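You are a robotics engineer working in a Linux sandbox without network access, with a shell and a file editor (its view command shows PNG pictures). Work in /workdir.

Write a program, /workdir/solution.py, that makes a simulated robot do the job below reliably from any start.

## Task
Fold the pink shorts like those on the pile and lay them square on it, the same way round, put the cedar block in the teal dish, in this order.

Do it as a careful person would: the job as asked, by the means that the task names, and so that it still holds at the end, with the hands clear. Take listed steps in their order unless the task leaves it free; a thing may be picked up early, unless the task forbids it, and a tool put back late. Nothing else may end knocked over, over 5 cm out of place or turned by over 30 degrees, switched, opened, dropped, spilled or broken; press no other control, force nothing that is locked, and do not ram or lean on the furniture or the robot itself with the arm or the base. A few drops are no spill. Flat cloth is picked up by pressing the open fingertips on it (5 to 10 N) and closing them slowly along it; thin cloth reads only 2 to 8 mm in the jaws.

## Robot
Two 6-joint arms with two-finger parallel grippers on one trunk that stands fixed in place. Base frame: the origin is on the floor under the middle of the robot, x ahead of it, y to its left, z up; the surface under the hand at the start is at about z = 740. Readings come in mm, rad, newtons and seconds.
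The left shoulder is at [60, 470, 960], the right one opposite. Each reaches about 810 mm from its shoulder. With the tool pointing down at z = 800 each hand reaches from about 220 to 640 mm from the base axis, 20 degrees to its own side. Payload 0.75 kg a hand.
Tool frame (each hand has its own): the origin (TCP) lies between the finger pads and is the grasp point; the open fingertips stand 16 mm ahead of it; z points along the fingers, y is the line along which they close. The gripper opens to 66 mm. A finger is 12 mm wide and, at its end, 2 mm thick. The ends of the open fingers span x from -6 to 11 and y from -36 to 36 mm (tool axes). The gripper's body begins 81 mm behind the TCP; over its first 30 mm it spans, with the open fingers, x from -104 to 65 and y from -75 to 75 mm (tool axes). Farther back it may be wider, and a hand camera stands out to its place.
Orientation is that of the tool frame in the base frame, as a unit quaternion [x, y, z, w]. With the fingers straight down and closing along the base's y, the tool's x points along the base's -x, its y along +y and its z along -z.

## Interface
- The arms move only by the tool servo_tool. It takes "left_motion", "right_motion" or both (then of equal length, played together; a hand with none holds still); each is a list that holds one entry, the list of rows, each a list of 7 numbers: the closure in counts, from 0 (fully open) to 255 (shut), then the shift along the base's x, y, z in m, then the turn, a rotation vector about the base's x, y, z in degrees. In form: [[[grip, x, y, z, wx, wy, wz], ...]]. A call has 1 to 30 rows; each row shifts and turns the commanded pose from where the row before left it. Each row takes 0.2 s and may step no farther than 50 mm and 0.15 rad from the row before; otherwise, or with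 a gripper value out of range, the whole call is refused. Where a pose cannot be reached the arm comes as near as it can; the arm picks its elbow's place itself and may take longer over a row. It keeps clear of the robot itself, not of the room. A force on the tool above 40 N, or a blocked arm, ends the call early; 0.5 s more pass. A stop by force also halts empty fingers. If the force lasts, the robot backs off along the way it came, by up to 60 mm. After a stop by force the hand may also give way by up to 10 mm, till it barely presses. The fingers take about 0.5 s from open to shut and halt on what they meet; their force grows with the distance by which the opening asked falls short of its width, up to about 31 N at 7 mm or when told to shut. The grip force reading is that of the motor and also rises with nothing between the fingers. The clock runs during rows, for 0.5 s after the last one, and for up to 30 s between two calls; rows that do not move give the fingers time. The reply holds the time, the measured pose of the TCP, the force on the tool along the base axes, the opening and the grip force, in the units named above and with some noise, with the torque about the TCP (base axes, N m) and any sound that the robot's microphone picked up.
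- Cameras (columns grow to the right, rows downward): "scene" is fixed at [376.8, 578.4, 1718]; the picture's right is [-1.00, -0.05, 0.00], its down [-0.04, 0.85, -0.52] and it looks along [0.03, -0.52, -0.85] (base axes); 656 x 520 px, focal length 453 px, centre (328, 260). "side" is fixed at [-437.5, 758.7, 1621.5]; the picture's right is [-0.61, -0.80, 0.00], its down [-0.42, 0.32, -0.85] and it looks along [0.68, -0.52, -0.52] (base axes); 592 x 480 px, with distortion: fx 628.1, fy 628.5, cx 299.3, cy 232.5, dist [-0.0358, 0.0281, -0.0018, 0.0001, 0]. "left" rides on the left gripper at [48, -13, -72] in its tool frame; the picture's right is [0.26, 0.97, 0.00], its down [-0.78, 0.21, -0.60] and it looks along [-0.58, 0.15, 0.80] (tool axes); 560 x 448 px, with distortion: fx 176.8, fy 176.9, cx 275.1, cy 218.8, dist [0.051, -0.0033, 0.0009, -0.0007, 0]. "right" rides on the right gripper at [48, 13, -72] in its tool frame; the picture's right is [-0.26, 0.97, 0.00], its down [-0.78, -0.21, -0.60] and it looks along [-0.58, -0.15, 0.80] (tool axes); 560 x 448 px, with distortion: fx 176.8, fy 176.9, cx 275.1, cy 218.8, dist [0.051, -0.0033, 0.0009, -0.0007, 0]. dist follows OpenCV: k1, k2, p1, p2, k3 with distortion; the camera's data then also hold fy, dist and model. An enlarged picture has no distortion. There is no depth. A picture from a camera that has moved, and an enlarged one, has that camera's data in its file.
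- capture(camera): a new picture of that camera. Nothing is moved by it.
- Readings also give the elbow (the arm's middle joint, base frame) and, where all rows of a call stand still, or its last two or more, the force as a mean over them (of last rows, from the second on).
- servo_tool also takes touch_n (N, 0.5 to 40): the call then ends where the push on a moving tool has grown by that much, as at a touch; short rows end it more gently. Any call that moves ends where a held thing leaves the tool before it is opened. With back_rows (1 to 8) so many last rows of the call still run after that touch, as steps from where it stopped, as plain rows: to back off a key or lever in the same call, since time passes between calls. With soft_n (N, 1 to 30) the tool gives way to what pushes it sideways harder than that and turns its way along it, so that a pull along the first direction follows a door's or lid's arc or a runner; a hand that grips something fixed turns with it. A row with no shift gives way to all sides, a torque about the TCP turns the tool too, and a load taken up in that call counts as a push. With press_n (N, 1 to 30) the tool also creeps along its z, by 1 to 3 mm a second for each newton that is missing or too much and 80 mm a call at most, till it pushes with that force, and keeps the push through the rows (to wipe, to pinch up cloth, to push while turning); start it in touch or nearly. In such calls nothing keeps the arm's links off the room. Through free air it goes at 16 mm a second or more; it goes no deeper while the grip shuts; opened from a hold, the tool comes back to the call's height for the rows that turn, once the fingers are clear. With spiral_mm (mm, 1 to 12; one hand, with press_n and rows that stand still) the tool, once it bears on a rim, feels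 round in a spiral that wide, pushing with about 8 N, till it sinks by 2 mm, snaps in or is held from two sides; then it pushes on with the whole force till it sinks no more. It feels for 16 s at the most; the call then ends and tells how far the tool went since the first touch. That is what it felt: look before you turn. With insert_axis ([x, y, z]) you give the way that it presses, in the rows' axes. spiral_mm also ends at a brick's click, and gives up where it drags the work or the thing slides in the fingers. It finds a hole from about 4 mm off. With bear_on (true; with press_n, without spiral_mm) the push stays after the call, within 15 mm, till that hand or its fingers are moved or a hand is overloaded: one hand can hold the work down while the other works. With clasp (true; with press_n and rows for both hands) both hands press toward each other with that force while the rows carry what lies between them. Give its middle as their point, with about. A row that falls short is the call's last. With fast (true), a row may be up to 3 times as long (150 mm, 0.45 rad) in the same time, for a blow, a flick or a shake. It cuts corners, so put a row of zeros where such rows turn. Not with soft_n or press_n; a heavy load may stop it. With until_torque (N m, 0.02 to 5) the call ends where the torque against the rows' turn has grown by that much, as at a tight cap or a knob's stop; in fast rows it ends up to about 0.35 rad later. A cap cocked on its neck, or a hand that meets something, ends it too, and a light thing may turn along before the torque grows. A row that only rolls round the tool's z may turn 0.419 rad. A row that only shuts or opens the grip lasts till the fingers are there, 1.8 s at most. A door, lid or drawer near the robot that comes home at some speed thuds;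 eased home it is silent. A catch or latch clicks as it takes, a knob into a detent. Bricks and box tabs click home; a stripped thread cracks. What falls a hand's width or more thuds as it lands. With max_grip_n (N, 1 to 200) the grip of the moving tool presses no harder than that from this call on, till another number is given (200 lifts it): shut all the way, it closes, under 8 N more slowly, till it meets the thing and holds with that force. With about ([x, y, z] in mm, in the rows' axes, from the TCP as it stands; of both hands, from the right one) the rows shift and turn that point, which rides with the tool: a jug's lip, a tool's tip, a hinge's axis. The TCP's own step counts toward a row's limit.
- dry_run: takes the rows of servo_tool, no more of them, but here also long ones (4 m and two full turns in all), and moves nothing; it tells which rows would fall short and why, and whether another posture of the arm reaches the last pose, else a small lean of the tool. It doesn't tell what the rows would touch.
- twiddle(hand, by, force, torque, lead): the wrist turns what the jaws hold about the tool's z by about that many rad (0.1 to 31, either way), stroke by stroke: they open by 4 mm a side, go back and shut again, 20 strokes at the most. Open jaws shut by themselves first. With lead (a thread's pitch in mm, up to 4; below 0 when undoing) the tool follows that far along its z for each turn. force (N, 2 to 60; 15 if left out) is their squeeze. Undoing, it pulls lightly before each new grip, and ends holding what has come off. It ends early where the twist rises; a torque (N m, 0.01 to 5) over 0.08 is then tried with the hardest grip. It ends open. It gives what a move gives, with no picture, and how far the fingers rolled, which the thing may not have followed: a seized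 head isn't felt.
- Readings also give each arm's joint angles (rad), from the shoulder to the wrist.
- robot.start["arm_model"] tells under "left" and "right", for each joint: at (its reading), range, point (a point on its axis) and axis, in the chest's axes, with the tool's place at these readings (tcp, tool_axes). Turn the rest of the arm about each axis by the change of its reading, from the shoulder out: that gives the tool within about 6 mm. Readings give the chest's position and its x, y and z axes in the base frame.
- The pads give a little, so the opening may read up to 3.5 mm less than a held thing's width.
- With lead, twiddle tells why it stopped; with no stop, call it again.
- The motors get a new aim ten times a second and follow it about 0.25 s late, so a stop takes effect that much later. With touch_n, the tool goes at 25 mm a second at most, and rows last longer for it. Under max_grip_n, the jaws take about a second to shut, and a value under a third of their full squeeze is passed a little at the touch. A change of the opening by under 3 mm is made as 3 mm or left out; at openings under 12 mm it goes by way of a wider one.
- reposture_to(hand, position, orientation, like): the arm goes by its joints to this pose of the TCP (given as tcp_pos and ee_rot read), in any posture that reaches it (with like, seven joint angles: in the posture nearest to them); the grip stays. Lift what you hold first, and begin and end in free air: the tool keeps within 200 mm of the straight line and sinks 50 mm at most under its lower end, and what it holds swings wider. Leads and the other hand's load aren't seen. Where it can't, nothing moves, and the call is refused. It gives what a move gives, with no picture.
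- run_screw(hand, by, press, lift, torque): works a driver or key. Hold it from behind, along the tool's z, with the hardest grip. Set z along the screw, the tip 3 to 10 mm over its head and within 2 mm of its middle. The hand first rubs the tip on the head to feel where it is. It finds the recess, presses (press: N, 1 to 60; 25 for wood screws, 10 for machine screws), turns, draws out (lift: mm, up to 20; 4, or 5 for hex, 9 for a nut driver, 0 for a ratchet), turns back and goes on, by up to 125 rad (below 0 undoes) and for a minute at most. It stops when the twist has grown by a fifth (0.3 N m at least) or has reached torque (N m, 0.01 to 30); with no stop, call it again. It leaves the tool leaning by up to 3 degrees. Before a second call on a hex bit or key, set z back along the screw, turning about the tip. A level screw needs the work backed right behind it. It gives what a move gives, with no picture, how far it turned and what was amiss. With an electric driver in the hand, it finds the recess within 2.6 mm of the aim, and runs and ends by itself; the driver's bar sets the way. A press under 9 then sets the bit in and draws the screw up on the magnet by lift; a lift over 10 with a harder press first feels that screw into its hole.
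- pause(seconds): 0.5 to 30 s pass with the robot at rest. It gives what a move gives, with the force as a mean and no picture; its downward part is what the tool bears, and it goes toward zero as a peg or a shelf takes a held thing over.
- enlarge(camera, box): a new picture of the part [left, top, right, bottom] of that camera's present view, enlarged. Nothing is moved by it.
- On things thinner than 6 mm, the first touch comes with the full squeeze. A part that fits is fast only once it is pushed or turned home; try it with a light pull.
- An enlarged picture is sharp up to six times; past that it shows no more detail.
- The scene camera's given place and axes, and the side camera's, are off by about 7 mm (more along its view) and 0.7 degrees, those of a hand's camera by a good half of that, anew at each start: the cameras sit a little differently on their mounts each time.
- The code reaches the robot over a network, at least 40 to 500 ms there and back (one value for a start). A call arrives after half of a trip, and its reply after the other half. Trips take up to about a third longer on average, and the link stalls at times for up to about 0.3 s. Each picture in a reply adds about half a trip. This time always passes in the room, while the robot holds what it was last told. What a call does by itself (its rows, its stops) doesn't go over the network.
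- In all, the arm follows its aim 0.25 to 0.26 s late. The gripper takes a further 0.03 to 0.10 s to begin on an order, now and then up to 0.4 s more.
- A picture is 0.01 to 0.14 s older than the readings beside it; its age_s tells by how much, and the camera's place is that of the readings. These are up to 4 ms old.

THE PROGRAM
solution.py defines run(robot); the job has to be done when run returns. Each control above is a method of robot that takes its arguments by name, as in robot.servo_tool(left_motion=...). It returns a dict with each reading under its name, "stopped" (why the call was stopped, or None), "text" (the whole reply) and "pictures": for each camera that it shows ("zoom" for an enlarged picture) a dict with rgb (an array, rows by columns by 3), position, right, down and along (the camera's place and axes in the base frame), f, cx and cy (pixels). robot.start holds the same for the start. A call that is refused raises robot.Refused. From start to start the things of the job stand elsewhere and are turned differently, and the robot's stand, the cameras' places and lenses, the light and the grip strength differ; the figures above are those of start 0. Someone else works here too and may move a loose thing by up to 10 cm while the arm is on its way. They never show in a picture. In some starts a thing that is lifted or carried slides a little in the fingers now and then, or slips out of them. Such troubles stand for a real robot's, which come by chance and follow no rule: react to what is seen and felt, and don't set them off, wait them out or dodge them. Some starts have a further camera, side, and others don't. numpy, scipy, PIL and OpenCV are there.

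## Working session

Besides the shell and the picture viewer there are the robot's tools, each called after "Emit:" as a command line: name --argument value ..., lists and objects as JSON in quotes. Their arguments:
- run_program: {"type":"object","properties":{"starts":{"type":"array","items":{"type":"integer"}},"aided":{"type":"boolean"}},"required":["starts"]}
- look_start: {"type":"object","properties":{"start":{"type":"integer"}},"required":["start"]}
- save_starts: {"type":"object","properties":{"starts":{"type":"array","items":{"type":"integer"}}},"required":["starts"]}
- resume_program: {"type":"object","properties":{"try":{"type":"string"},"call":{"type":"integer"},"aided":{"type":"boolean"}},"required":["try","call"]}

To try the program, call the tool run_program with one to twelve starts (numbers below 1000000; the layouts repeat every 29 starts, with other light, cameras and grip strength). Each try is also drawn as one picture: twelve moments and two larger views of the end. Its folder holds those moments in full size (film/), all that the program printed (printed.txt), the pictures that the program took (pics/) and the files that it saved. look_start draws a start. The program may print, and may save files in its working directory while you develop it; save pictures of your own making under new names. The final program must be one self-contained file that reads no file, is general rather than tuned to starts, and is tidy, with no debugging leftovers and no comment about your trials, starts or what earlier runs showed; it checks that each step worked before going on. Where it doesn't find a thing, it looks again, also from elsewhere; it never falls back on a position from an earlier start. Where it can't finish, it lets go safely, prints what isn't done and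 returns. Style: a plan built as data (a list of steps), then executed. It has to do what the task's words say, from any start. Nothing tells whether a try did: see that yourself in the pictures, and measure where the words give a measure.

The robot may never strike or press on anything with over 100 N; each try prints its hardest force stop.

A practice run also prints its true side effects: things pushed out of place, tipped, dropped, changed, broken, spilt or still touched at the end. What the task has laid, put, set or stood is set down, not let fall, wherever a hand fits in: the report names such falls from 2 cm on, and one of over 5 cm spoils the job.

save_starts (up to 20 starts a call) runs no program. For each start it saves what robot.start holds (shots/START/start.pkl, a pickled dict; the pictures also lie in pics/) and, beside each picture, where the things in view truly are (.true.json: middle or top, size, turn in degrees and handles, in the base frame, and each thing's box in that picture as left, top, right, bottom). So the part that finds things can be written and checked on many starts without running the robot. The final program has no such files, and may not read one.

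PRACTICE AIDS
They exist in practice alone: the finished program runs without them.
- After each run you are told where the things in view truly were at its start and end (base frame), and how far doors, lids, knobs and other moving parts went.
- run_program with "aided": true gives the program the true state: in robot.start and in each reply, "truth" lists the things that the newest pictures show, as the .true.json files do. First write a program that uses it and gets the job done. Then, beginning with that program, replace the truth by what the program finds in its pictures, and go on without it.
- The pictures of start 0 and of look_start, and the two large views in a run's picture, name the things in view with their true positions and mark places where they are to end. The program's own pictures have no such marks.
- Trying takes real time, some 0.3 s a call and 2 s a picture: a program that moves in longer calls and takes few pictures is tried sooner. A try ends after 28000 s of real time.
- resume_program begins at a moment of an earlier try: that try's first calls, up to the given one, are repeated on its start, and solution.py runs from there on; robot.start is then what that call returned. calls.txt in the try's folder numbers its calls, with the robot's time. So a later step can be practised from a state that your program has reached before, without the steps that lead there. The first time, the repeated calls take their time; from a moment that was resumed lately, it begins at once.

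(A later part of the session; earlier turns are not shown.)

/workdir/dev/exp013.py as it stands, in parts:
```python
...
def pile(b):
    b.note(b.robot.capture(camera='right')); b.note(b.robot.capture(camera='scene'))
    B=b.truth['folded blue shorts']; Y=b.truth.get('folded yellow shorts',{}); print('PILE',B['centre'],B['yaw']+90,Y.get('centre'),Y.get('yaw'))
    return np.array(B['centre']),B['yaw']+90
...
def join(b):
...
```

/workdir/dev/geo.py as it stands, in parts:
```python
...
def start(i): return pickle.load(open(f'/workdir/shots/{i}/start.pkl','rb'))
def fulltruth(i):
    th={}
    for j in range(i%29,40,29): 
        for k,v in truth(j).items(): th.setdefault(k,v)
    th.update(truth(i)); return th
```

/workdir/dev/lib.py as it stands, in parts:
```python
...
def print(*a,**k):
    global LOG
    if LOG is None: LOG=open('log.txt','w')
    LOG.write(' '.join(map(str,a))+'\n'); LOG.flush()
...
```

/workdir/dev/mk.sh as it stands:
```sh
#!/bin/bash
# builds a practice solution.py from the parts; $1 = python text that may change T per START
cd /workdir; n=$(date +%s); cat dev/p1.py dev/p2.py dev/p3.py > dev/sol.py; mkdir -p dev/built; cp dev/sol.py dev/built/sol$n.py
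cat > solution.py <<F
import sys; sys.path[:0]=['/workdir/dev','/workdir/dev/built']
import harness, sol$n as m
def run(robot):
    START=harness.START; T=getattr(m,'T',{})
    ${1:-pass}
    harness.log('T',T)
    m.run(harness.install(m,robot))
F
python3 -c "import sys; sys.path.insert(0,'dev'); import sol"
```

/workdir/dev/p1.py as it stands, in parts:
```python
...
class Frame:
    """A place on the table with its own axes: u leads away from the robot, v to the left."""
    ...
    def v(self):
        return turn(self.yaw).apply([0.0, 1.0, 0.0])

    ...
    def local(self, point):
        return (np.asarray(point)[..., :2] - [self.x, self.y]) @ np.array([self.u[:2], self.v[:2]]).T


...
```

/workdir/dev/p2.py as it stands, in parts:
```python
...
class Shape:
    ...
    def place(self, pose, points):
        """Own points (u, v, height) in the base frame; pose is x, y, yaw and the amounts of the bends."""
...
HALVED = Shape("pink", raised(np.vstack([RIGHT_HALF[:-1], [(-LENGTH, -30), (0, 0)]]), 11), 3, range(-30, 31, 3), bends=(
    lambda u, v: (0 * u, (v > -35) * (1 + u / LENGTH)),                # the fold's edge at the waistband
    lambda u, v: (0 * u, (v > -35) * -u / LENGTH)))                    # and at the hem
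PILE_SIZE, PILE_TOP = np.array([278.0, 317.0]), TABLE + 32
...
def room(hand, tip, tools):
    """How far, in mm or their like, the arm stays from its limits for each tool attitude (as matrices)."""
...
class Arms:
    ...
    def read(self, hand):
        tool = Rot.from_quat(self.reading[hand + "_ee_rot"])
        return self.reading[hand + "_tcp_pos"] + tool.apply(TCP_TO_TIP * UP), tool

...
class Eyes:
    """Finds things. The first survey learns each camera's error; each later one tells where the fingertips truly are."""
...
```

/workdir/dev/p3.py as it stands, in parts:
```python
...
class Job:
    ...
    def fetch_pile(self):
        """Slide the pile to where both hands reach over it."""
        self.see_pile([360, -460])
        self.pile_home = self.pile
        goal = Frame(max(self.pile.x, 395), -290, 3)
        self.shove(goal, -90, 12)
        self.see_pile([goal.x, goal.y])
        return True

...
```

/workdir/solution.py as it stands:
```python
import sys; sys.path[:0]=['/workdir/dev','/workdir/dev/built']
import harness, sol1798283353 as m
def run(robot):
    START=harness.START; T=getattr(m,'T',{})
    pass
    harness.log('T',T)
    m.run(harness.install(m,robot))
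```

```bash
cd /workdir; cat > dev/mock.py <<'E'
import sys; sys.path.insert(0,'/workdir/dev')
import numpy as np, geo, sol as m
from scipy.spatial.transform import Rotation as R
class Robot:
    class Refused(Exception): pass
    def __init__(s,i): s.start=geo.start(i); s.r={k:v for k,v in s.start.items()}; s.t=0
    def capture(s,camera): return s.start
    def servo_tool(s,**kw):
        r=dict(s.r); fr=sys._getframe(1)
        while fr.f_code.co_name in('move','grip','press'): fr=fr.f_back
        for h in m.HANDS:
            if h+'_motion' in kw:
                p=np.array(r[h+'_tcp_pos']); Q=R.from_quat(r[h+'_ee_rot']); worst=(99,)
                rows=kw[h+'_motion'][0]; assert 1<=len(rows)<=30
                for row in rows:
                    assert np.linalg.norm(row[1:4])<=.05 and np.linalg.norm(row[4:])<=np.degrees(.15),(row,fr.f_lineno)
                    p=p+np.array(row[1:4])*1000; Q=R.from_rotvec(row[4:],degrees=True)*Q
                    g=m.room(h,p+Q.apply([0,0,16]),Q.as_matrix())
                    if g<worst[0]: worst=(g,p.round().tolist(),Q.apply([0,0,1]).round(2).tolist())
                if worst[0]<0: print('  reach',fr.f_code.co_name,fr.f_lineno,h,round(worst[0]),*worst[1:])
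                if V: print(fr.f_code.co_name,fr.f_lineno,h,len(rows),p.round(),'z',Q.apply([0,0,1]).round(2),'y',Q.apply([0,1,0]).round(2))
                r[h+'_tcp_pos']=p.tolist(); r[h+'_ee_rot']=Q.as_quat().tolist(); r[h+'_grip_width']=max(66*(1-row[0]/255),getattr(s,'held',5))
        s.t+=len(rows)*.2+.8; s.r=r; return r
V=len(sys.argv)>1 and sys.argv[1]=='v'
for i in map(int,sys.argv[1+V:]):
    T=geo.fulltruth(i); S=T['pink shorts']['neck']; b=T['folded blue shorts']; st={'pile':np.array([*b['centre'][:2],b['yaw']+90])}
    def note(k,*a):
        if k=='job': st['job']=a[0]
    def find(self,shape,*a,**k):
        j=st['job']
        if shape is m.JOINED: return np.array([j.middle.x,j.middle.y-20,3,20,0,0,0.])
        if shape is m.HALVED: return np.array([668,210,-1,0,0.])
        if shape is m.PILE: return st['pile']
        d=T['teal dish' if shape is m.DISH else 'cedar block']; return np.array([*(d.get('centre') or d['top'])[:2],d['yaw']])
    sh=m.Job.shove if 'sh' not in globals() else sh
    def shove(self,goal,*a,**k): sh(self,goal,*a,**k); st['pile']=np.array([goal.x,goal.y,goal.yaw])
    m.Job.shove=shove; m.note=note; m.Eyes.find=find; m.Eyes.calibrate=lambda s,x:np.array([S[0],S[1],0.]); m.Eyes.look=lambda s,h:[]
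    r=Robot(i); m.run(r); print('start',i,'time',round(r.t))
E
python3 dev/mock.py v 10 | cut -c1-130; python3 dev/mock.py 0 4 7 23 26
```

```text
survey 451 left 5 [ 330.  210. 1076.] z [ 0. -0. -1.] y [-0.  1. -0.]
survey 451 right 5 [ 330. -210. 1076.] z [ 0.  0. -1.] y [0. 1. 0.]
join_legs 466 left 5 [327.  95. 887.] z [-0.28 -0.   -0.96] y [-0.  1. -0.]
join_legs 466 right 5 [ 327. -215.  887.] z [-0.28  0.   -0.96] y [0. 1. 0.]
join_legs 467 left 3 [327.  95. 771.] z [-0.28 -0.   -0.96] y [-0.  1. -0.]
join_legs 467 right 3 [ 327. -215.  771.] z [-0.28  0.   -0.96] y [0. 1. 0.]
join_legs 467 left 3 [327.  95. 750.] z [-0.28 -0.   -0.96] y [-0.  1. -0.]
join_legs 467 right 3 [ 327. -215.  750.] z [-0.28  0.   -0.96] y [0. 1. 0.]
join_legs 469 left 13 [246. 138. 750.] z [-0.27 -0.03 -0.96] y [-0.12  0.99  0.  ]
join_legs 469 right 13 [273. -81. 750.] z [-0.27 -0.03 -0.96] y [-0.12  0.99  0.  ]
join_legs 471 left 2 [261. 138. 800.] z [-0.27 -0.03 -0.96] y [-0.12  0.99  0.  ]
join_legs 471 right 2 [288. -81. 800.] z [-0.27 -0.03 -0.96] y [-0.12  0.99  0.  ]
halve 484 left 7 [520. 130. 905.] z [ 0.59 -0.01 -0.81] y [ 0.01  1.   -0.  ]
halve 484 right 7 [256. -24. 917.] z [-0.27 -0.03 -0.96] y [-0.12  0.99  0.  ]
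halve 494 left 5 [589.  50. 773.] z [ 0.64 -0.05 -0.77] y [ 0.08  1.   -0.  ]
halve 494 right 5 [234.  30. 771.] z [-0.28 -0.01 -0.96] y [-0.05  1.    0.  ]
halve 494 left 3 [589.  50. 751.] z [ 0.64 -0.05 -0.77] y [ 0.08  1.   -0.  ]
halve 494 right 3 [234.  30. 749.] z [-0.28 -0.01 -0.96] y [-0.05  1.    0.  ]
shut 373 left 1 [589.  50. 751.] z [ 0.64 -0.05 -0.77] y [ 0.08  1.   -0.  ]
shut 373 right 1 [234.  30. 749.] z [-0.28 -0.01 -0.96] y [-0.05  1.    0.  ]
halve 508 left 4 [597.  55. 812.] z [ 0.64 -0.04 -0.77] y [ 0.07  1.   -0.  ]
halve 508 right 4 [239.  30. 830.] z [-0.28 -0.02 -0.96] y [-0.06  1.    0.  ]
halve 515 left 15 [586. -65. 973.] z [ 0.84 -0.44 -0.3 ] y [-0.04  0.5  -0.87]
halve 515 right 15 [ 257. -194. 1052.] z [-0.14 -0.4  -0.9 ] y [-0.33  0.88 -0.34]
halve 521 left 16 [618. 208. 766.] z [ 0.65 -0.17 -0.74] y [ 0.06  0.98 -0.17]
halve 521 right 16 [260. 168. 766.] z [-0.28  0.62 -0.73] y [-0.09  0.74  0.67]
halve 523 left 1 [618. 208. 766.] z [ 0.65 -0.17 -0.74] y [ 0.06  0.98 -0.17]
halve 523 right 1 [260. 168. 766.] z [-0.28  0.62 -0.73] y [-0.09  0.74  0.67]
halve 524 left 4 [618. 208. 876.] z [ 0.65 -0.17 -0.74] y [ 0.06  0.98 -0.17]
halve 524 right 4 [260. 168. 876.] z [-0.28  0.62 -0.73] y [-0.09  0.74  0.67]
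see_halved 532 left 14 [ 370.  230. 1076.] z [ 0. -0. -1.] y [-0.  1. -0.]
see_halved 532 right 14 [ 350. -400. 1096.] z [-0.  0. -1.] y [-0.  1.  0.]
see_pile 538 right 2 [ 350. -460. 1096.] z [-0.  0. -1.] y [-0.  1.  0.]
shove 553 right 14 [ 412. -740.  779.] z [-0.02  0.21 -0.98] y [1.   0.09 0.  ]
shove 556 right 16 [ 404. -453.  764.] z [-0.01  0.21 -0.98] y [1.   0.05 0.  ]
shove 558 right 4 [ 407. -501.  904.] z [-0.01  0.21 -0.98] y [1.   0.05 0.  ]
see_pile 538 right 11 [ 400. -290. 1096.] z [-0.  0. -1.] y [0. 1. 0.]
cross_fold 578 left 12 [400. -91. 943.] z [ 0.03 -0.59 -0.81] y [ 1.    0.05 -0.  ]
cross_fold 578 right 12 [ 413. -350.  946.] z [ 0.  0. -1.] y [1.   0.05 0.  ]
cross_fold 584 left 8 [391. 254. 913.] z [-0.01 -0.59 -0.81] y [ 1.   -0.02 -0.  ]
cross_fold 584 right 8 [385. -15. 916.] z [ 0.03 -0.   -1.  ] y [ 1.   -0.02  0.03]
cross_fold 592 left 4 [389. 165. 773.] z [-0.01 -0.59 -0.81] y [ 1.   -0.02 -0.  ]
cross_fold 592 right 4 [386. -25. 770.] z [ 0.  0. -1.] y [ 1.   -0.02  0.  ]
cross_fold 592 left 3 [389. 165. 751.] z [-0.01 -0.59 -0.81] y [ 1.   -0.02 -0.  ]
cross_fold 592 right 3 [386. -25. 748.] z [ 0.  0. -1.] y [ 1.   -0.02  0.  ]
shut 373 left 1 [389. 165. 751.] z [-0.01 -0.59 -0.81] y [ 1.   -0.02 -0.  ]
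shut 373 right 1 [386. -25. 748.] z [ 0.  0. -1.] y [ 1.   -0.02  0.  ]
cross_fold 603 left 3 [389. 169. 813.] z [-0.01 -0.59 -0.81] y [ 1.   -0.02 -0.  ]
cross_fold 603 right 3 [386. -29. 816.] z [ 0.  0. -1.] y [ 1.   -0.02  0.  ]
cross_fold 605 left 8 [ 384.  169. 1062.] z [ 0.33 -0.59 -0.73] y [ 0.91 -0.02  0.42]
cross_fold 605 right 8 [ 379.  -29. 1065.] z [ 0.42 -0.01 -0.91] y [ 0.91 -0.02  0.42]
  reach cross_fold 608 left -12 [450.0, -46.0, 1063.0] [0.61, -0.72, -0.33]
cross_fold 608 left 11 [ 490. -170. 1063.] z [ 0.65 -0.75 -0.04] y [0.27 0.18 0.95]
cross_fold 608 right 11 [ 499. -371. 1073.] z [ 0.71  0.04 -0.71] y [0.71 0.04 0.71]
cross_fold 610 left 15 [ 295. -183.  801.] z [ 0.06 -0.61 -0.79] y [1.   0.05 0.03]
cross_fold 610 right 15 [ 306. -381.  804.] z [ 0.  0. -1.] y [1.   0.05 0.  ]
cross_fold 613 left 1 [ 295. -183.  801.] z [ 0.06 -0.61 -0.79] y [1.   0.05 0.03]
cross_fold 613 right 1 [ 306. -381.  804.] z [ 0.  0. -1.] y [1.   0.05 0.  ]
cross_fold 614 left 3 [ 295. -128.  876.] z [ 0.06 -0.61 -0.79] y [1.   0.05 0.03]
cross_fold 614 right 3 [ 306. -381.  904.] z [ 0.  0. -1.] y [1.   0.05 0.  ]
cross_fold 615 left 13 [ 300.  420. 1016.] z [ 0.  0. -1.] y [-0.  1.  0.]
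cross_fold 615 right 13 [ 400. -290. 1096.] z [-0.  0. -1.] y [0. 1. 0.]
start 10 time 72
  reach halve 521 left -2 [618.0, 198.0, 775.0] [0.58, -0.38, -0.72]
  reach cross_fold 608 left -6 [441.0, -46.0, 1063.0] [0.62, -0.71, -0.34]
start 0 time 71
  reach halve 521 left -2 [618.0, 198.0, 775.0] [0.58, -0.38, -0.72]
  reach cross_fold 608 left -12 [448.0, -46.0, 1063.0] [0.61, -0.72, -0.33]
start 4 time 73
  reach halve 521 left -2 [618.0, 198.0, 775.0] [0.58, -0.38, -0.72]
  reach cross_fold 608 left -6 [441.0, -46.0, 1063.0] [0.62, -0.71, -0.34]
start 7 time 71
  reach halve 521 left -9 [619.0, 159.0, 774.0] [0.6, -0.42, -0.68]
  reach cross_fold 608 left -6 [441.0, -46.0, 1063.0] [0.62, -0.71, -0.34]
start 23 time 74
  reach halve 521 left -2 [618.0, 198.0, 775.0] [0.58, -0.38, -0.72]
  reach cross_fold 608 left -12 [452.0, -46.0, 1063.0] [0.61, -0.72, -0.33]
start 26 time 72
```

```bash
cd /workdir; python3 - <<'E'
s=open('dev/p3.py').read()
s=s.replace('''        goal = Frame(max(self.pile.x, 395), -290, 3)
''','''        goal = Frame(392, 0, 7)
        clear = goal.local(HALVED.place(self.shorts, HALVED.points))[:, 1].min() - 18 - PILE_SIZE[1] / 2
        goal = Frame(goal.x, min(-250, clear / goal.v[1]), goal.yaw)
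        note("goal", [goal.x, goal.y])
''')
open('dev/p3.py','w').write(s)
E
dev/mk.sh "T.update(seed=int(START in (3,7,37,10,23,5)), roll=45 if START in (33,3,7,26,10,0) else 30)"; python3 dev/mock.py 0 10
```

```text
  reach halve 521 left -2 [618.0, 198.0, 775.0] [0.58, -0.38, -0.72]
start 0 time 71
start 10 time 72
```

Emit:
run_program --starts '[33,3,7,28,37,26,10,19,23,0,5,21]' --aided true

```text
start 33: the program ran to its end; ended at 92 s after 72 calls; force stops 0; side effects: fs pile was pushed out of place; picture: runs/016_start33/film.png
truly, at the start (base frame, mm): pink shorts middle [476.0, 90.0, 743.0], its own corners (two of the hem, then the upper outer ends) [[238.0, -227.0, 746.0], [238.0, 407.0, 746.0], [718.0, 289.0, 746.0], [717.0, -105.0, 750.0]], the middle of its top edge [718.0, 90.0, 743.0], 100% lying open; cedar block middle [651.0, -271.0, 751.0], turned -57.0 degrees; teal dish top [627.0, 440.0, 744.0], turned -99.0 degrees; folded blue shorts middle [407.0, -418.0, 764.0], turned -89.0 degrees; folded yellow shorts middle [414.0, -424.0, 748.0], turned -91.0 degrees; teal dish middle [627.0, 440.0, 751.0], turned -99.0 degrees
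truly, at the end (base frame, mm): pink shorts middle [391.0, -224.0, 785.0], its own corners (two of the hem, then the upper outer ends) [[420.0, -384.0, 773.0], [450.0, -383.0, 783.0], [521.0, -286.0, 773.0], [561.0, -284.0, 783.0]], the middle of its top edge [556.0, -100.0, 775.0], 31% lying open; cedar block middle [651.0, -271.0, 751.0], turned -57.0 degrees; teal dish top [627.0, 440.0, 744.0], turned -99.0 degrees; folded blue shorts middle [416.0, -245.0, 764.0], turned -89.0 degrees; folded yellow shorts middle [422.0, -250.0, 748.0], turned -91.0 degrees; teal dish middle [627.0, 440.0, 751.0], turned -99.0 degrees

start 3: the program ran to its end; ended at 116 s after 73 calls; force stops 0; side effects: fs pile was pushed out of place; picture: runs/016_start3/film.png
truly, at the start (base frame, mm): pink shorts middle [426.0, 90.0, 743.0], its own corners (two of the hem, then the upper outer ends) [[188.0, -227.0, 746.0], [188.0, 407.0, 746.0], [668.0, 289.0, 746.0], [667.0, -105.0, 750.0]], the middle of its top edge [668.0, 90.0, 743.0], 100% lying open; cedar block middle [638.0, -433.0, 751.0], turned -116.0 degrees; teal dish top [612.0, 424.0, 744.0], turned -82.0 degrees; folded blue shorts middle [359.0, -423.0, 764.0], turned -89.0 degrees; folded yellow shorts middle [365.0, -428.0, 748.0], turned -92.0 degrees; teal dish middle [612.0, 424.0, 751.0], turned -82.0 degrees
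truly, at the end (base frame, mm): pink shorts middle [373.0, -210.0, 791.0], its own corners (two of the hem, then the upper outer ends) [[433.0, -349.0, 773.0], [412.0, -231.0, 773.0], [509.0, -215.0, 774.0], [533.0, -246.0, 775.0]], the middle of its top edge [456.0, -75.0, 775.0], 29% lying open; cedar block middle [638.0, -433.0, 751.0], turned -116.0 degrees; teal dish top [612.0, 424.0, 744.0], turned -82.0 degrees; folded blue shorts middle [384.0, -256.0, 764.0], turned -77.0 degrees; folded yellow shorts middle [390.0, -260.0, 748.0], turned -79.0 degrees; teal dish middle [612.0, 424.0, 751.0], turned -82.0 degrees

start 7: the program ran to its end; ended at 101 s after 73 calls; force stops 0; side effects: fs pile was pushed out of place; picture: runs/016_start7/film.png
truly, at the start (base frame, mm): pink shorts middle [476.0, 40.0, 743.0], its own corners (two of the hem, then the upper outer ends) [[238.0, -277.0, 746.0], [238.0, 357.0, 746.0], [718.0, 239.0, 746.0], [717.0, -155.0, 750.0]], the middle of its top edge [718.0, 40.0, 743.0], 100% lying open; cedar block middle [646.0, -395.0, 751.0], turned -134.0 degrees; teal dish top [451.0, 439.0, 744.0], turned -82.0 degrees; teal dish middle [451.0, 439.0, 751.0], turned -82.0 degrees; folded blue shorts middle [367.0, -443.0, 764.0], turned -84.0 degrees; folded yellow shorts middle [373.0, -448.0, 748.0], turned -87.0 degrees
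truly, at the end (base frame, mm): pink shorts middle [382.0, -216.0, 787.0], its own corners (two of the hem, then the upper outer ends) [[406.0, -350.0, 773.0], [392.0, -12.0, 742.0], [517.0, -186.0, 741.0], [512.0, -263.0, 785.0]], the middle of its top edge [450.0, -81.0, 814.0], 31% lying open; cedar block middle [646.0, -395.0, 751.0], turned -134.0 degrees; teal dish top [451.0, 439.0, 744.0], turned -82.0 degrees; teal dish middle [451.0, 439.0, 751.0], turned -82.0 degrees; folded blue shorts middle [363.0, -252.0, 764.0], turned -74.0 degrees; folded yellow shorts middle [371.0, -255.0, 748.0], turned -77.0 degrees

start 28: the program ran to its end; ended at 87 s after 72 calls; force stops 0; side effects: fs pile was pushed out of place; picture: runs/016_start28/film.png
truly, at the start (base frame, mm): pink shorts middle [426.0, 40.0, 743.0], its own corners (two of the hem, then the upper outer ends) [[188.0, -277.0, 746.0], [188.0, 357.0, 746.0], [668.0, 239.0, 746.0], [667.0, -155.0, 750.0]], the middle of its top edge [668.0, 40.0, 743.0], 100% lying open; cedar block middle [655.0, -400.0, 751.0], turned 0.0 degrees; teal dish top [550.0, 409.0, 744.0], turned -112.0 degrees; folded blue shorts middle [406.0, -473.0, 764.0], turned -90.0 degrees; teal dish middle [550.0, 409.0, 751.0], turned -112.0 degrees
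truly, at the end (base frame, mm): pink shorts middle [359.0, -254.0, 784.0], its own corners (two of the hem, then the upper outer ends) [[442.0, -397.0, 773.0], [457.0, -399.0, 783.0], [495.0, -280.0, 773.0], [527.0, -296.0, 781.0]], the middle of its top edge [494.0, -104.0, 793.0], 31% lying open; cedar block middle [655.0, -400.0, 751.0], turned 0.0 degrees; teal dish top [550.0, 409.0, 744.0], turned -112.0 degrees; folded blue shorts middle [386.0, -254.0, 764.0], turned -78.0 degrees; folded yellow shorts middle [393.0, -258.0, 748.0], turned -81.0 degrees; teal dish middle [550.0, 409.0, 751.0], turned -112.0 degrees

start 37: the program ran to its end; ended at 22 s after 20 calls; force stops 0; side effects: none; picture: runs/016_start37/film.png
truly, at the start (base frame, mm): pink shorts middle [426.0, -10.0, 743.0], its own corners (two of the hem, then the upper outer ends) [[188.0, -327.0, 746.0], [188.0, 307.0, 746.0], [668.0, 189.0, 746.0], [667.0, -205.0, 750.0]], the middle of its top edge [668.0, -10.0, 743.0], 100% lying open; cedar block middle [614.0, -477.0, 751.0], turned 45.0 degrees; teal dish top [555.0, 341.0, 744.0], turned -103.0 degrees; teal dish middle [555.0, 341.0, 751.0], turned -103.0 degrees
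truly, at the end (base frame, mm): pink shorts middle [402.0, 40.0, 743.0], its own corners (two of the hem, then the upper outer ends) [[166.0, -213.0, 742.0], [144.0, 309.0, 742.0], [633.0, 236.0, 745.0], [639.0, -159.0, 749.0]], the middle of its top edge [642.0, 37.0, 743.0], 94% lying open; cedar block middle [614.0, -477.0, 751.0], turned 45.0 degrees; teal dish top [555.0, 341.0, 744.0], turned -103.0 degrees; teal dish middle [555.0, 341.0, 751.0], turned -103.0 degrees
Not done: the shorts are not to be seen with their legs together

start 26: the program ran to its end; ended at 97 s after 72 calls; force stops 0; side effects: fs pile was pushed out of place; picture: runs/016_start26/film.png
truly, at the start (base frame, mm): pink shorts middle [476.0, -10.0, 743.0], its own corners (two of the hem, then the upper outer ends) [[238.0, -327.0, 746.0], [238.0, 307.0, 746.0], [718.0, 189.0, 746.0], [717.0, -205.0, 750.0]], the middle of its top edge [718.0, -10.0, 743.0], 100% lying open; cedar block middle [635.0, -452.0, 751.0], turned -126.0 degrees; teal dish top [624.0, 378.0, 744.0], turned -103.0 degrees; folded blue shorts middle [413.0, -486.0, 764.0], turned -89.0 degrees
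truly, at the end (base frame, mm): pink shorts middle [406.0, -158.0, 783.0], its own corners (two of the hem, then the upper outer ends) [[410.0, -343.0, 773.0], [478.0, 55.0, 743.0], [516.0, -64.0, 741.0], [516.0, -280.0, 785.0]], the middle of its top edge [526.0, -150.0, 784.0], 35% lying open; cedar block middle [635.0, -452.0, 751.0], turned -126.0 degrees; teal dish top [624.0, 378.0, 744.0], turned -103.0 degrees; folded blue shorts middle [387.0, -248.0, 764.0], turned -80.0 degrees; folded yellow shorts middle [394.0, -252.0, 748.0], turned -82.0 degrees; teal dish middle [624.0, 378.0, 751.0], turned -103.0 degrees

start 10: the program ran to its end; ended at 93 s after 73 calls; force stops 0; side effects: fs pile was pushed out of place; picture: runs/016_start10/film.png
truly, at the start (base frame, mm): pink shorts middle [476.0, -60.0, 743.0], its own corners (two of the hem, then the upper outer ends) [[238.0, -377.0, 746.0], [238.0, 257.0, 746.0], [718.0, 139.0, 746.0], [717.0, -255.0, 750.0]], the middle of its top edge [718.0, -60.0, 743.0], 100% lying open; cedar block middle [615.0, -551.0, 751.0], turned 141.0 degrees; teal dish top [531.0, 336.0, 744.0], turned -76.0 degrees; folded blue shorts middle [410.0, -549.0, 764.0], turned -85.0 degrees; folded yellow shorts middle [417.0, -554.0, 748.0], turned -88.0 degrees; teal dish middle [531.0, 336.0, 751.0], turned -76.0 degrees
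truly, at the end (base frame, mm): pink shorts middle [364.0, -178.0, 786.0], its own corners (two of the hem, then the upper outer ends) [[408.0, -331.0, 773.0], [310.0, -32.0, 742.0], [545.0, -87.0, 742.0], [500.0, -225.0, 780.0]], the middle of its top edge [447.0, -38.0, 798.0], 33% lying open; cedar block middle [615.0, -551.0, 751.0], turned 141.0 degrees; teal dish top [531.0, 336.0, 744.0], turned -76.0 degrees; folded blue shorts middle [373.0, -249.0, 764.0], turned -73.0 degrees; folded yellow shorts middle [380.0, -253.0, 748.0], turned -75.0 degrees; teal dish middle [531.0, 336.0, 751.0], turned -76.0 degrees

start 19: the program ran to its end; ended at 93 s after 72 calls; force stops 0; side effects: fs pile was pushed out of place; picture: runs/016_start19/film.png
truly, at the start (base frame, mm): pink shorts middle [476.0, -60.0, 743.0], its own corners (two of the hem, then the upper outer ends) [[238.0, -377.0, 746.0], [238.0, 257.0, 746.0], [718.0, 139.0, 746.0], [717.0, -255.0, 750.0]], the middle of its top edge [718.0, -60.0, 743.0], 100% lying open; cedar block middle [721.0, -427.0, 751.0], turned -169.0 degrees; teal dish top [585.0, 321.0, 744.0], turned -84.0 degrees; folded blue shorts middle [391.0, -545.0, 764.0], turned -83.0 degrees; folded yellow shorts middle [398.0, -550.0, 748.0], turned -86.0 degrees; teal dish middle [585.0, 321.0, 751.0], turned -84.0 degrees
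truly, at the end (base frame, mm): pink shorts middle [356.0, -250.0, 784.0], its own corners (two of the hem, then the upper outer ends) [[399.0, -365.0, 773.0], [438.0, -355.0, 774.0], [504.0, -304.0, 768.0], [522.0, -280.0, 798.0]], the middle of its top edge [482.0, -110.0, 766.0], 30% lying open; cedar block middle [721.0, -427.0, 751.0], turned -169.0 degrees; teal dish top [585.0, 321.0, 744.0], turned -84.0 degrees; folded blue shorts middle [367.0, -245.0, 764.0], turned -71.0 degrees; folded yellow shorts middle [375.0, -248.0, 748.0], turned -74.0 degrees; teal dish middle [585.0, 321.0, 751.0], turned -84.0 degrees

start 23: the program ran to its end; ended at 31 s after 20 calls; force stops 0; side effects: none; picture: runs/016_start23/film.png
truly, at the start (base frame, mm): pink shorts middle [426.0, -60.0, 743.0], its own corners (two of the hem, then the upper outer ends) [[188.0, -377.0, 746.0], [188.0, 257.0, 746.0], [668.0, 139.0, 746.0], [667.0, -255.0, 750.0]], the middle of its top edge [668.0, -60.0, 743.0], 100% lying open; cedar block middle [629.0, -427.0, 751.0], turned 170.0 degrees; teal dish top [586.0, 275.0, 744.0], turned -64.0 degrees; folded blue shorts middle [380.0, -547.0, 764.0], turned -93.0 degrees; folded yellow shorts middle [386.0, -553.0, 748.0], turned -96.0 degrees
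truly, at the end (base frame, mm): pink shorts middle [400.0, 12.0, 744.0], its own corners (two of the hem, then the upper outer ends) [[168.0, -227.0, 742.0], [155.0, 302.0, 742.0], [633.0, 190.0, 745.0], [627.0, -198.0, 749.0]], the middle of its top edge [631.0, -5.0, 742.0], 91% lying open; cedar block middle [629.0, -427.0, 751.0], turned 170.0 degrees; teal dish top [586.0, 275.0, 744.0], turned -64.0 degrees; teal dish middle [586.0, 275.0, 751.0], turned -64.0 degrees
Not done: the shorts are not to be seen with their legs together

start 0: the program ran to its end; ended at 62 s after 53 calls; force stops 1, the hardest at 40 N; side effects: none; picture: runs/016_start0/film.png
truly, at the start (base frame, mm): pink shorts middle [426.0, 90.0, 743.0], its own corners (two of the hem, then the upper outer ends) [[188.0, -227.0, 746.0], [188.0, 407.0, 746.0], [668.0, 289.0, 746.0], [667.0, -105.0, 750.0]], the middle of its top edge [668.0, 90.0, 743.0], 100% lying open; cedar block middle [622.0, -364.0, 751.0], turned 84.0 degrees; teal dish top [558.0, 427.0, 744.0], turned -95.0 degrees; folded blue shorts middle [311.0, -415.0, 764.0], turned -91.0 degrees; folded yellow shorts middle [317.0, -420.0, 748.0], turned -94.0 degrees; teal dish middle [558.0, 427.0, 751.0], turned -95.0 degrees
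truly, at the end (base frame, mm): pink shorts middle [427.0, 91.0, 748.0], its own corners (two of the hem, then the upper outer ends) [[196.0, -68.0, 743.0], [271.0, -77.0, 763.0], [649.0, 31.0, 741.0], [657.0, 43.0, 767.0]], the middle of its top edge [662.0, 221.0, 743.0], 48% lying open; cedar block middle [622.0, -364.0, 751.0], turned 84.0 degrees; teal dish top [558.0, 427.0, 744.0], turned -95.0 degrees; folded blue shorts middle [318.0, -392.0, 764.0], turned -89.0 degrees; folded yellow shorts middle [318.0, -419.0, 748.0], turned -94.0 degrees
Not done: the pile is not to be seen

start 5: the program ran to its end; ended at 108 s after 73 calls; force stops 1, the hardest at 40 N; side effects: fs pile was pushed out of place; picture: runs/016_start5/film.png
truly, at the start (base frame, mm): pink shorts middle [426.0, 90.0, 743.0], its own corners (two of the hem, then the upper outer ends) [[188.0, -227.0, 746.0], [188.0, 407.0, 746.0], [668.0, 289.0, 746.0], [667.0, -105.0, 750.0]], the middle of its top edge [668.0, 90.0, 743.0], 100% lying open; cedar block middle [659.0, -393.0, 751.0], turned -101.0 degrees; teal dish top [521.0, 498.0, 744.0], turned -113.0 degrees; folded blue shorts middle [310.0, -417.0, 764.0], turned -89.0 degrees; folded yellow shorts middle [317.0, -423.0, 748.0], turned -92.0 degrees; teal dish middle [521.0, 498.0, 751.0], turned -113.0 degrees
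truly, at the end (base frame, mm): pink shorts middle [451.0, -131.0, 776.0], its own corners (two of the hem, then the upper outer ends) [[375.0, -316.0, 781.0], [378.0, -216.0, 773.0], [416.0, -157.0, 743.0], [488.0, -197.0, 756.0]], the middle of its top edge [462.0, -26.0, 741.0], 22% lying open; cedar block middle [659.0, -393.0, 751.0], turned -101.0 degrees; teal dish top [521.0, 498.0, 744.0], turned -113.0 degrees; folded blue shorts middle [357.0, -352.0, 764.0], turned -86.0 degrees; teal dish middle [521.0, 498.0, 751.0], turned -113.0 degrees; folded yellow shorts middle [317.0, -422.0, 748.0], turned -92.0 degrees

start 21: the program ran to its end; ended at 24 s after 20 calls; force stops 0; side effects: none; picture: runs/016_start21/film.png
truly, at the start (base frame, mm): pink shorts middle [426.0, 40.0, 743.0], its own corners (two of the hem, then the upper outer ends) [[188.0, -277.0, 746.0], [188.0, 357.0, 746.0], [668.0, 239.0, 746.0], [667.0, -155.0, 750.0]], the middle of its top edge [668.0, 40.0, 743.0], 100% lying open; cedar block middle [719.0, -252.0, 751.0], turned -98.0 degrees; teal dish top [638.0, 364.0, 744.0], turned -117.0 degrees; folded blue shorts middle [342.0, -457.0, 764.0], turned -80.0 degrees; folded yellow shorts middle [349.0, -462.0, 748.0], turned -83.0 degrees; teal dish middle [638.0, 364.0, 751.0], turned -117.0 degrees
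truly, at the end (base frame, mm): pink shorts middle [408.0, 51.0, 743.0], its own corners (two of the hem, then the upper outer ends) [[171.0, -223.0, 743.0], [141.0, 311.0, 742.0], [632.0, 259.0, 745.0], [656.0, -136.0, 749.0]], the middle of its top edge [652.0, 61.0, 743.0], 97% lying open; cedar block middle [719.0, -252.0, 751.0], turned -98.0 degrees; teal dish top [638.0, 364.0, 744.0], turned -117.0 degrees; teal dish middle [638.0, 364.0, 751.0], turned -117.0 degrees
Not done: the shorts are not to be seen with their legs together
```

```bash
cd /workdir; cut -c1-210 runs/016_start3/log.txt
```

```text
T {'inward': 110, 'roll': 45, 'seed': 1, 'bias': -4, 'taut': 4, 'lay_step': 44, 'outer': 240, 'phi': 0, 'reach': 0, 'last': 30, 'pitch': 45, 'taut2': 8}
STEP survey W=0
1 survey:451 t=1.4 l[331,208,1051] e[1,-2,-9] F[1,-2,-5] w=66.0 g=0.0 r[334,-207,1058] e[4,3,-2] F[9,7,3] w=66.0 g=0.2 
 FIND DISH [604.7,427.1,8.4] err[-7.3,3.1,0.4] 0.81 0.96 l[-0.4,-0.2,0.1,-1.2,0.1,-1.5]off[-1,3,6]
STEP join_legs W=22
 CAL [659.3,93.5,-0.1] [-9,4] left[-1.1,2.7,-4.5,0.3,0.9,-4.1] right[-0.5,1.7,-2.2,0.2,-3.9,4.7] scene[0.7,0.2,-0.0,0.8,3.6,-6.1] side[0.6,0.2,0.3,0.6,3.9,-6.5] [[-1,4,0],[1,3,0]]
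9 join_legs:466 t=11.9 l[266,247,878] e[1,-2,6] F[1,-1,4] w=66.0 g=0.1 r[262,-67,874] e[-2,-6,2] F[-6,-11,1] w=66.0 g=0.0 
10 press:368 t=13.3 l[266,248,763] e[1,-1,8] F[1,-1,4] w=66.0 g=0.2 r[265,-62,764] e[1,-1,8] F[1,2,4] w=66.0 g=0.1 
11 press:370 t=14.8 l[265,249,744] e[2,-1,9] F[1,1,16] w=66.0 g=0.0 r[265,-63,744] e[1,-2,9] F[-6,-11,13] w=66.0 g=0.1 
12 join_legs:469 t=17.4 l[244,164,744] e[4,6,9] F[-5,11,20] w=66.0 g=0.2 r[273,-65,744] e[5,-4,9] F[-6,-13,12] w=66.0 g=0.1 
13 join_legs:471 t=18.8 l[252,164,777] e[-3,6,-8] F[0,1,-7] w=66.0 g=0.1 r[278,-66,772] e[-5,-6,-12] F[0,0,-6] w=66.0 g=0.0 
STEP halve W=85
14 halve:484 t=21.2 l[524,152,889] e[-5,2,-3] F[-10,8,1] w=66.0 g=0.0 r[252,-10,894] e[0,-5,-8] F[-3,-7,-4] w=66.0 g=0.0 
 FIND JOINED [655.2,100.6,7.4,41.6,9.7,2.0,0.4]  0.72 0.63 l[0.3,-0.4,-0.1,-0.4,0.1,-1.2]off[-4,3,4] r[-0.1,0.3,-0.0,1.3,-4.6,-6.6]off[-7,6,-1]
 gap -25.6 [240.4,48.2,742.0] [607.6,94.4,742.0]
19 press:368 t=28.1 l[601,93,756] e[-7,2,-4] F[-14,13,5] w=66.0 g=0.0 r[240,39,757] e[-1,-5,1] F[-8,-16,3] w=66.0 g=0.1 
20 press:370 t=29.7 l[612,87,745] e[-1,-2,7] F[-6,5,11] w=66.0 g=0.0 r[243,45,743] e[1,-3,9] F[-7,-15,12] w=66.0 g=0.1 
 SNAP pressed 21 [[196,-230,742],[131,302,741],[625,292,745],[673,-101,749]] [659,95,743] 756.0
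22 shut:373 t=33.3 l[614,86,745] e[0,-3,8] F[4,-4,8] w=6.2 g=29.2 r[243,49,743] e[2,1,10] F[-8,-14,9] w=3.5 g=32.3 
23 halve:507 t=35.2 l[598,96,813] e[-6,2,-26] F[17,-16,-7] w=5.1 g=26.2 r[239,41,744] e[-2,-3,-6] F[3,8,-3] w=3.5 g=32.2 
24 halve:508 t=36.8 l[611,99,818] e[-7,3,-23] F[-4,2,-5] w=5.1 g=26.0 r[247,38,802] e[2,-7,-13] F[9,18,-5] w=3.5 g=31.8 
 SNAP test 26 [[227,-210,752],[143,260,754],[634,243,745],[685,-28,749]] [655,102,839] 848.0
27 halve:515 t=41.9 l[597,-73,954] e[-5,-2,-14] F[-10,14,3] w=4.8 g=24.6 r[259,-196,1036] e[4,4,-2] F[9,12,0] w=3.5 g=32.5 
 SNAP hang 28 [[208,-289,793],[175,-271,796],[592,-57,778],[622,-97,804]] [630,-53,961] 1053.0
29 halve:521 t=46.6 l[628,196,753] e[-3,-10,-1] F[4,-4,0] w=5.3 g=26.1 r[257,169,751] e[2,-9,-3] F[-7,-15,6] w=3.5 g=32.3 
30 halve:523 t=47.9 l[628,197,754] e[-3,-9,0] F[2,-3,2] w=35.9 g=0.1 r[256,176,758] e[1,-2,4] F[-6,-11,7] w=35.9 g=0.0 
31 halve:524 t=49.7 l[625,209,842] e[-6,3,-22] F[1,0,-8] w=36.1 g=0.1 r[253,172,837] e[-2,-6,-27] F[1,2,-7] w=36.3 g=0.1 
STEP see_halved W=306
32 see_halved:532 t=53.4 l[373,229,1051] e[3,-1,-9] F[2,-2,-4] w=64.2 g=0.0 r[352,-397,1078] e[2,3,-2] F[0,0,-6] w=66.0 g=0.1 
 FIND HALVED [672.1,229.2,-0.4,-0.8,-2.1]  0.91 0.91 l[-0.3,0.2,0.6,-1.2,-1.6,2.3]off[0,4,2]
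STEP fetch_pile W=318
 SNAP halved 36 [[205,-71,771],[187,-66,743],[663,21,742],[682,38,759]] [673,217,742] 773.0
37 see_pile:538 t=58.5 r[355,-457,1083] e[5,3,3] F[9,0,2] w=66.0 g=0.2 
 FIND PILE [351.2,-417.7,-0.2] err[-7.8,5.3,-1.2] 0.9 0.99 r[-0.2,-1.2,0.1,-3.0,-0.5,-0.8]off[-1,-2,-5]
 goal [392.0,-250.0]
41 shove:553 t=65.1 r[311,-603,772] e[-1,2,9] F[2,-2,3] w=66.0 g=0.0 
42 shove:556 t=68.6 r[371,-423,749] e[-2,-10,7] F[-7,-6,6] w=65.8 g=0.0 
43 shove:558 t=70.3 r[372,-458,879] e[-7,3,-3] F[0,0,-6] w=66.0 g=0.0 
44 see_pile:538 t=73.3 r[379,-250,1082] e[-3,0,2] F[-9,-5,-6] w=66.0 g=0.0 
 FIND PILE [377.3,-253.1,12.4] err[-6.7,2.9,-0.6] 0.91 1.0 r[-0.4,-0.5,0.4,-1.9,1.2,-1.2]off[1,0,-4]
STEP cross_fold W=348
48 cross_fold:581 t=79.0 l[337,-62,927] e[0,6,-3] F[-6,12,0] w=64.2 g=0.1 r[388,-310,938] e[-2,2,8] F[2,1,4] w=66.0 g=0.0 
 FIND PILE [377.4,-253.0,12.3] err[-6.6,3.0,-0.7] 0.84 0.9 l[-0.4,-0.3,0.3,-1.8,7.5,-4.3]off[2,5,13] r[0.7,-0.9,0.1,-3.2,2.9,-2.7]off[-2,0,-2]
53 cross_fold:587 t=85.1 l[395,262,898] e[0,1,-2] F[10,-4,-5] w=64.2 g=0.1 r[388,-1,898] e[-4,-2,-2] F[-10,-16,-3] w=66.0 g=0.0 
 FIND HALVED [673.2,228.5,0.1,-4.0,-1.1]  0.85 0.89 l[0.8,0.7,0.4,0.8,-1.2,-6.8]off[5,11,3] r[0.3,-0.7,-0.9,-4.3,-1.0,0.5]off[-2,1,-7]
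58 press:368 t=91.4 l[389,170,763] e[-6,4,3] F[-6,3,5] w=64.2 g=0.0 r[394,-15,760] e[-2,-3,6] F[2,1,3] w=66.0 g=0.0 
59 press:370 t=92.9 l[400,162,751] e[0,-1,13] F[-9,7,19] w=63.9 g=0.2 r[396,-12,745] e[-1,-3,13] F[-9,-14,15] w=66.0 g=0.1 
 SNAP pressed2 60 [[210,-67,772],[191,-66,743],[663,21,742],[683,38,758]] [673,217,743] 772.0
61 shut:373 t=96.3 l[404,160,752] e[4,-4,13] F[-2,0,15] w=6.4 g=27.3 r[393,-7,743] e[-4,3,11] F[-1,0,12] w=6.9 g=25.5 
62 cross_fold:606 t=97.8 l[393,166,793] e[-3,2,-7] F[9,-5,-9] w=6.2 g=27.2 r[388,-18,783] e[-7,-7,-17] F[0,3,-7] w=3.5 g=31.9 
 SNAP test2 63 [[233,-58,770],[205,-60,743],[648,30,743],[658,46,763]] [649,224,746] 817.0
64 cross_fold:608 t=101.0 l[394,165,1036] e[-1,1,-14] F[2,-2,-9] w=6.2 g=26.9 r[394,-12,1031] e[-1,-1,-19] F[2,4,-6] w=3.5 g=32.3 
65 cross_fold:611 t=103.8 l[450,-139,1050] e[-1,-1,-12] F[-8,20,-4] w=6.0 g=25.9 r[490,-307,1058] e[2,2,-4] F[11,6,2] w=3.5 g=32.1 
 SNAP hang2 66 [[467,-338,895],[414,-232,774],[519,-208,767],[554,-248,799]] [504,-68,802] 1075.0
 RESULT hang2 HR,HL,WL,WR,S [[201,-257,123],[174,-142,2],[281,-142,-5],[306,-189,27],[298,-2,30]] 303.0 pile [384,-256] 13.0
67 cross_fold:613 t=108.4 l[260,-177,790] e[10,5,2] F[-3,14,5] w=5.8 g=25.5 r[284,-354,794] e[-4,-1,6] F[-6,-3,1] w=3.2 g=31.9 
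 SNAP laid2 68 [[433,-349,773],[413,-231,773],[509,-214,777],[534,-245,775]] [456,-75,776] 827.0
 RESULT laid2 HR,HL,WL,WR,S [[166,-260,1],[173,-141,1],[270,-146,5],[288,-182,3],[250,2,4]] 55.0 pile [384,-256] 13.0
69 cross_fold:616 t=110.2 l[251,-180,789] e[1,2,1] F[-2,5,4] w=39.8 g=0.2 r[283,-354,794] e[-5,-2,6] F[-5,-2,0] w=40.2 g=0.1 
70 cross_fold:617 t=111.7 l[251,-125,848] e[0,2,-15] F[5,-15,-4] w=39.8 g=0.0 r[283,-355,888] e[-5,-2,0] F[1,0,-6] w=40.2 g=0.0 
71 cross_fold:618 t=115.2 l[298,418,999] e[-2,-2,-1] F[0,-1,-6] w=65.8 g=0.0 r[366,-256,1082] e[-1,-3,2] F[-8,-7,-7] w=66.0 g=0.1 
 SNAP end 73 [[433,-349,773],[412,-231,773],[509,-215,774],[533,-246,775]] [456,-75,775] 827.0
 RESULT end HR,HL,WL,WR,S [[166,-260,1],[172,-140,1],[270,-147,2],[286,-182,3],[250,2,3]] 55.0 pile [384,-256] 13.0
```

```bash
cd /workdir; cat > dev/sum.py <<'E'
import sys,re,glob
run=sys.argv[1]; pats=sys.argv[2]
fs=sorted(glob.glob(f'/workdir/runs/{run}_start*/log.txt'),key=lambda f:int(f.split('start')[1].split('/')[0]))
for f in fs:
    s=f.split('start')[1].split('/')[0]
    if len(sys.argv)>3 and s not in sys.argv[3:]: continue
    out=[]; last=None
    for l in open(f).read().split('\n'):
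        t=l.split()
        if not t: continue
        if 'w' in pats:
            w=[h+x for h,x in re.findall(r' ([lr])\[[^ ]* e[^ ]* F[^ ]* w=([\d.]+)',l) if float(x)<15]
            v=[float(x[1:]) for x in w]
            if w and (t[1].startswith('shut') or not last or len(last)!=len(v) or max(abs(a-b) for a,b in zip(v,last))>.7): out.append(('| ' if t[1].startswith('shut') else '')+t[0]+':'+''.join(w)); last=v
        if '!' in pats and '!!' in l: out.append('<'+t[0]+' '+t[1]+re.sub(r'stopped in|approached as far as the arm can|; the commanded.*|out of reach','',l[l.index('!!')+2:])[:90]+'>')
        if '!' in pats and t[0]=='PRINT': out.append(l)
        if 'h' in pats and l.startswith(' SNAP halved'): out.append('HALVED '+' '.join(t[3:]))
        if 'g' in pats and l.startswith(' SNAP hang '): out.append('HANG '+' '.join(t[3:]))
        if 'r' in pats and l.startswith(' RESULT end'): out.append('RES '+' '.join(t[3:]))
        if 'j' in pats and l.startswith((' FIND JOINED',' gap')): out.append(' '.join(t[1:5] if t[0]=='FIND' else t[:2]))
        if 'p' in pats and l.startswith((' FIND PILE',' goal')): out.append(' '.join(t[2:6] if t[0]=='FIND' else t))
        if 'n' in pats and l.startswith(' n:'): out.append(l[3:])
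    print(s,*out)
E
python3 dev/sum.py 016 'w!jhr'
```

```text
0 JOINED [659.4,99.1,7.3,46.0,5.8,0.9,-0.7] 0.7 0.63 gap -28.1 | 22:l8.4r3.6 23:l4.8r3.6 HALVED [[196,-68,743],[271,-77,763],[649,31,741],[657,43,767]] [662,221,743] 774.0 <40 shove:553 right hand , : row 15 (row 15: the arm would meet the robot's body; short by 7.0 mm and 0> <41 shove:556 right hand , : row 1 (row 1: the arm would meet the robot's body; short by 20.0 mm and 0.> <42 shove:558  row 4 (right hand): the force on the tool passed its limit at 40 N (t> PRINT Not done: the pile is not to be seen
3 JOINED [655.2,100.6,7.4,41.6,9.7,2.0,0.4] 0.72 0.63 gap -25.6 | 22:l6.2r3.5 23:l5.1r3.5 HALVED [[205,-71,771],[187,-66,743],[663,21,742],[682,38,759]] [673,217,742] 773.0 | 61:l6.4r6.9 62:l6.2r3.5 RES [[166,-260,1],[172,-140,1],[270,-147,2],[286,-182,3],[250,2,3]] 55.0 pile [384,-256] 13.0
5 JOINED [657.3,99.7,5.9,41.3,12.6,-13.4,-7.0] 0.72 0.6 gap -29.1 | 22:l6.8r3.4 27:l4.9r3.0 HALVED [[208,-93,755],[198,-67,741],[623,69,741],[679,25,750]] [675,208,743] 769.0 <41 shove:553 right hand , : row 15 (row 15: the arm would meet the robot's body; short by 4.0 mm and 0> <42 shove:556 right hand , : row 1 (row 1: the arm would meet the robot's body; short by 18.0 mm and 0.> <43 shove:558  row 5 (right hand): the force on the tool passed its limit at 40 N (t> | 61:l8.7r9.5 62:l7.2r9.1 <65 cross_fold:611 left hand , : row 7 (row 7: the arm can't take that pose from this posture; short by 20.0> <67 cross_fold:613 left hand , : row 1 (row 1: the arm can't take that pose from this posture; short by 25.0> RES [[159,-124,9],[169,-24,1],[211,32,-29],[280,-13,-16],[266,159,-31]] 57.0 pile [357,-352] 4.0
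7 JOINED [660.7,95.2,6.7,50.0,4.5,-2.1,-6.3] 0.68 0.59 gap -33.3 | 22:l5.0r2.9 HALVED [[202,-77,748],[259,126,741],[709,65,743],[670,42,757]] [657,238,755] 780.0 | 61:l5.9r9.9 64:l5.5r8.5 RES [[153,-265,1],[233,64,-30],[305,-138,-31],[279,-210,13],[270,-18,42]] 52.0 pile [363,-252] 16.0
10 JOINED [654.9,38.7,2.6,40.3,10.7,10.5,-7.8] 0.71 0.56 gap -24.7 | 22:l4.2r3.9 29:l4.2r3.0 HALVED [[198,-66,742],[273,150,742],[708,44,743],[673,37,756]] [654,222,745] 782.0 | 61:l7.8r3.3 62:l6.3r3.3 64:l5.1r3.3 RES [[148,-247,1],[142,67,-30],[351,-54,-30],[267,-173,8],[271,22,26]] 48.0 pile [373,-249] 17.0
19 JOINED [654.9,28.3,2.0,44.5,12.3,9.9,-9.6] 0.67 0.55 gap -34.1 | 22:l4.6r4.6 28:l4.6r3.8 HALVED [[201,-65,750],[200,-94,752],[610,131,742],[676,44,749]] [661,237,751] 775.0 | 60:l3.4r7.0 66:l3.1r6.3 RES [[130,-282,1],[170,-286,2],[249,-259,-4],[274,-242,26],[292,-68,-6]] 46.0 pile [367,-245] 19.0
21 JOINED [655.9,67.3,3.2,40.8,-0.1,18.4,-5.0] 0.69 0.49 PRINT Not done: the shorts are not to be seen with their legs together
23 JOINED [624.3,-3.7,1.1,-1.4,-0.5,6.0,11.2] 0.7 0.38 PRINT Not done: the shorts are not to be seen with their legs together
26 JOINED [664.6,79.8,5.8,44.0,8.2,10.1,-3.5] 0.69 0.6 gap -27.8 | 22:l5.4r4.2 HALVED [[185,-64,759],[184,-74,740],[618,69,741],[661,26,758]] [655,220,746] 783.0 | 60:l6.6r5.8 61:l6.0r2.3 RES [[145,-256,1],[281,124,-29],[298,0,-31],[260,-212,13],[293,-86,12]] 52.0 pile [387,-248] 10.0
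28 JOINED [653.6,64.6,3.2,42.0,11.6,5.3,-4.7] 0.7 0.63 gap -28.8 | 22:l5.5r3.9 HALVED [[201,-68,758],[204,-70,741],[668,36,741],[680,23,756]] [671,220,752] 779.0 | 60:l9.0r7.0 61:l7.8r6.6 64:l7.0r6.6 RES [[164,-310,1],[178,-315,11],[240,-207,1],[268,-229,9],[276,-34,21]] 49.0 pile [386,-254] 12.0
33 JOINED [659.8,106.5,8.3,45.3,4.2,0.1,-2.9] 0.7 0.56 gap -24.5 | 22:l5.1r3.7 HALVED [[187,-68,768],[180,-62,737],[640,45,741],[669,26,749]] [665,218,749] 777.0 | 60:l6.2r8.5 61:l5.5r7.6 RES [[141,-298,1],[171,-297,11],[243,-201,1],[283,-200,11],[282,-16,3]] 47.0 pile [416,-245] 1.0
37 JOINED [646.2,40.7,3.3,17.9,-7.3,-8.6,12.0] 0.7 0.43 PRINT Not done: the shorts are not to be seen with their legs together
```

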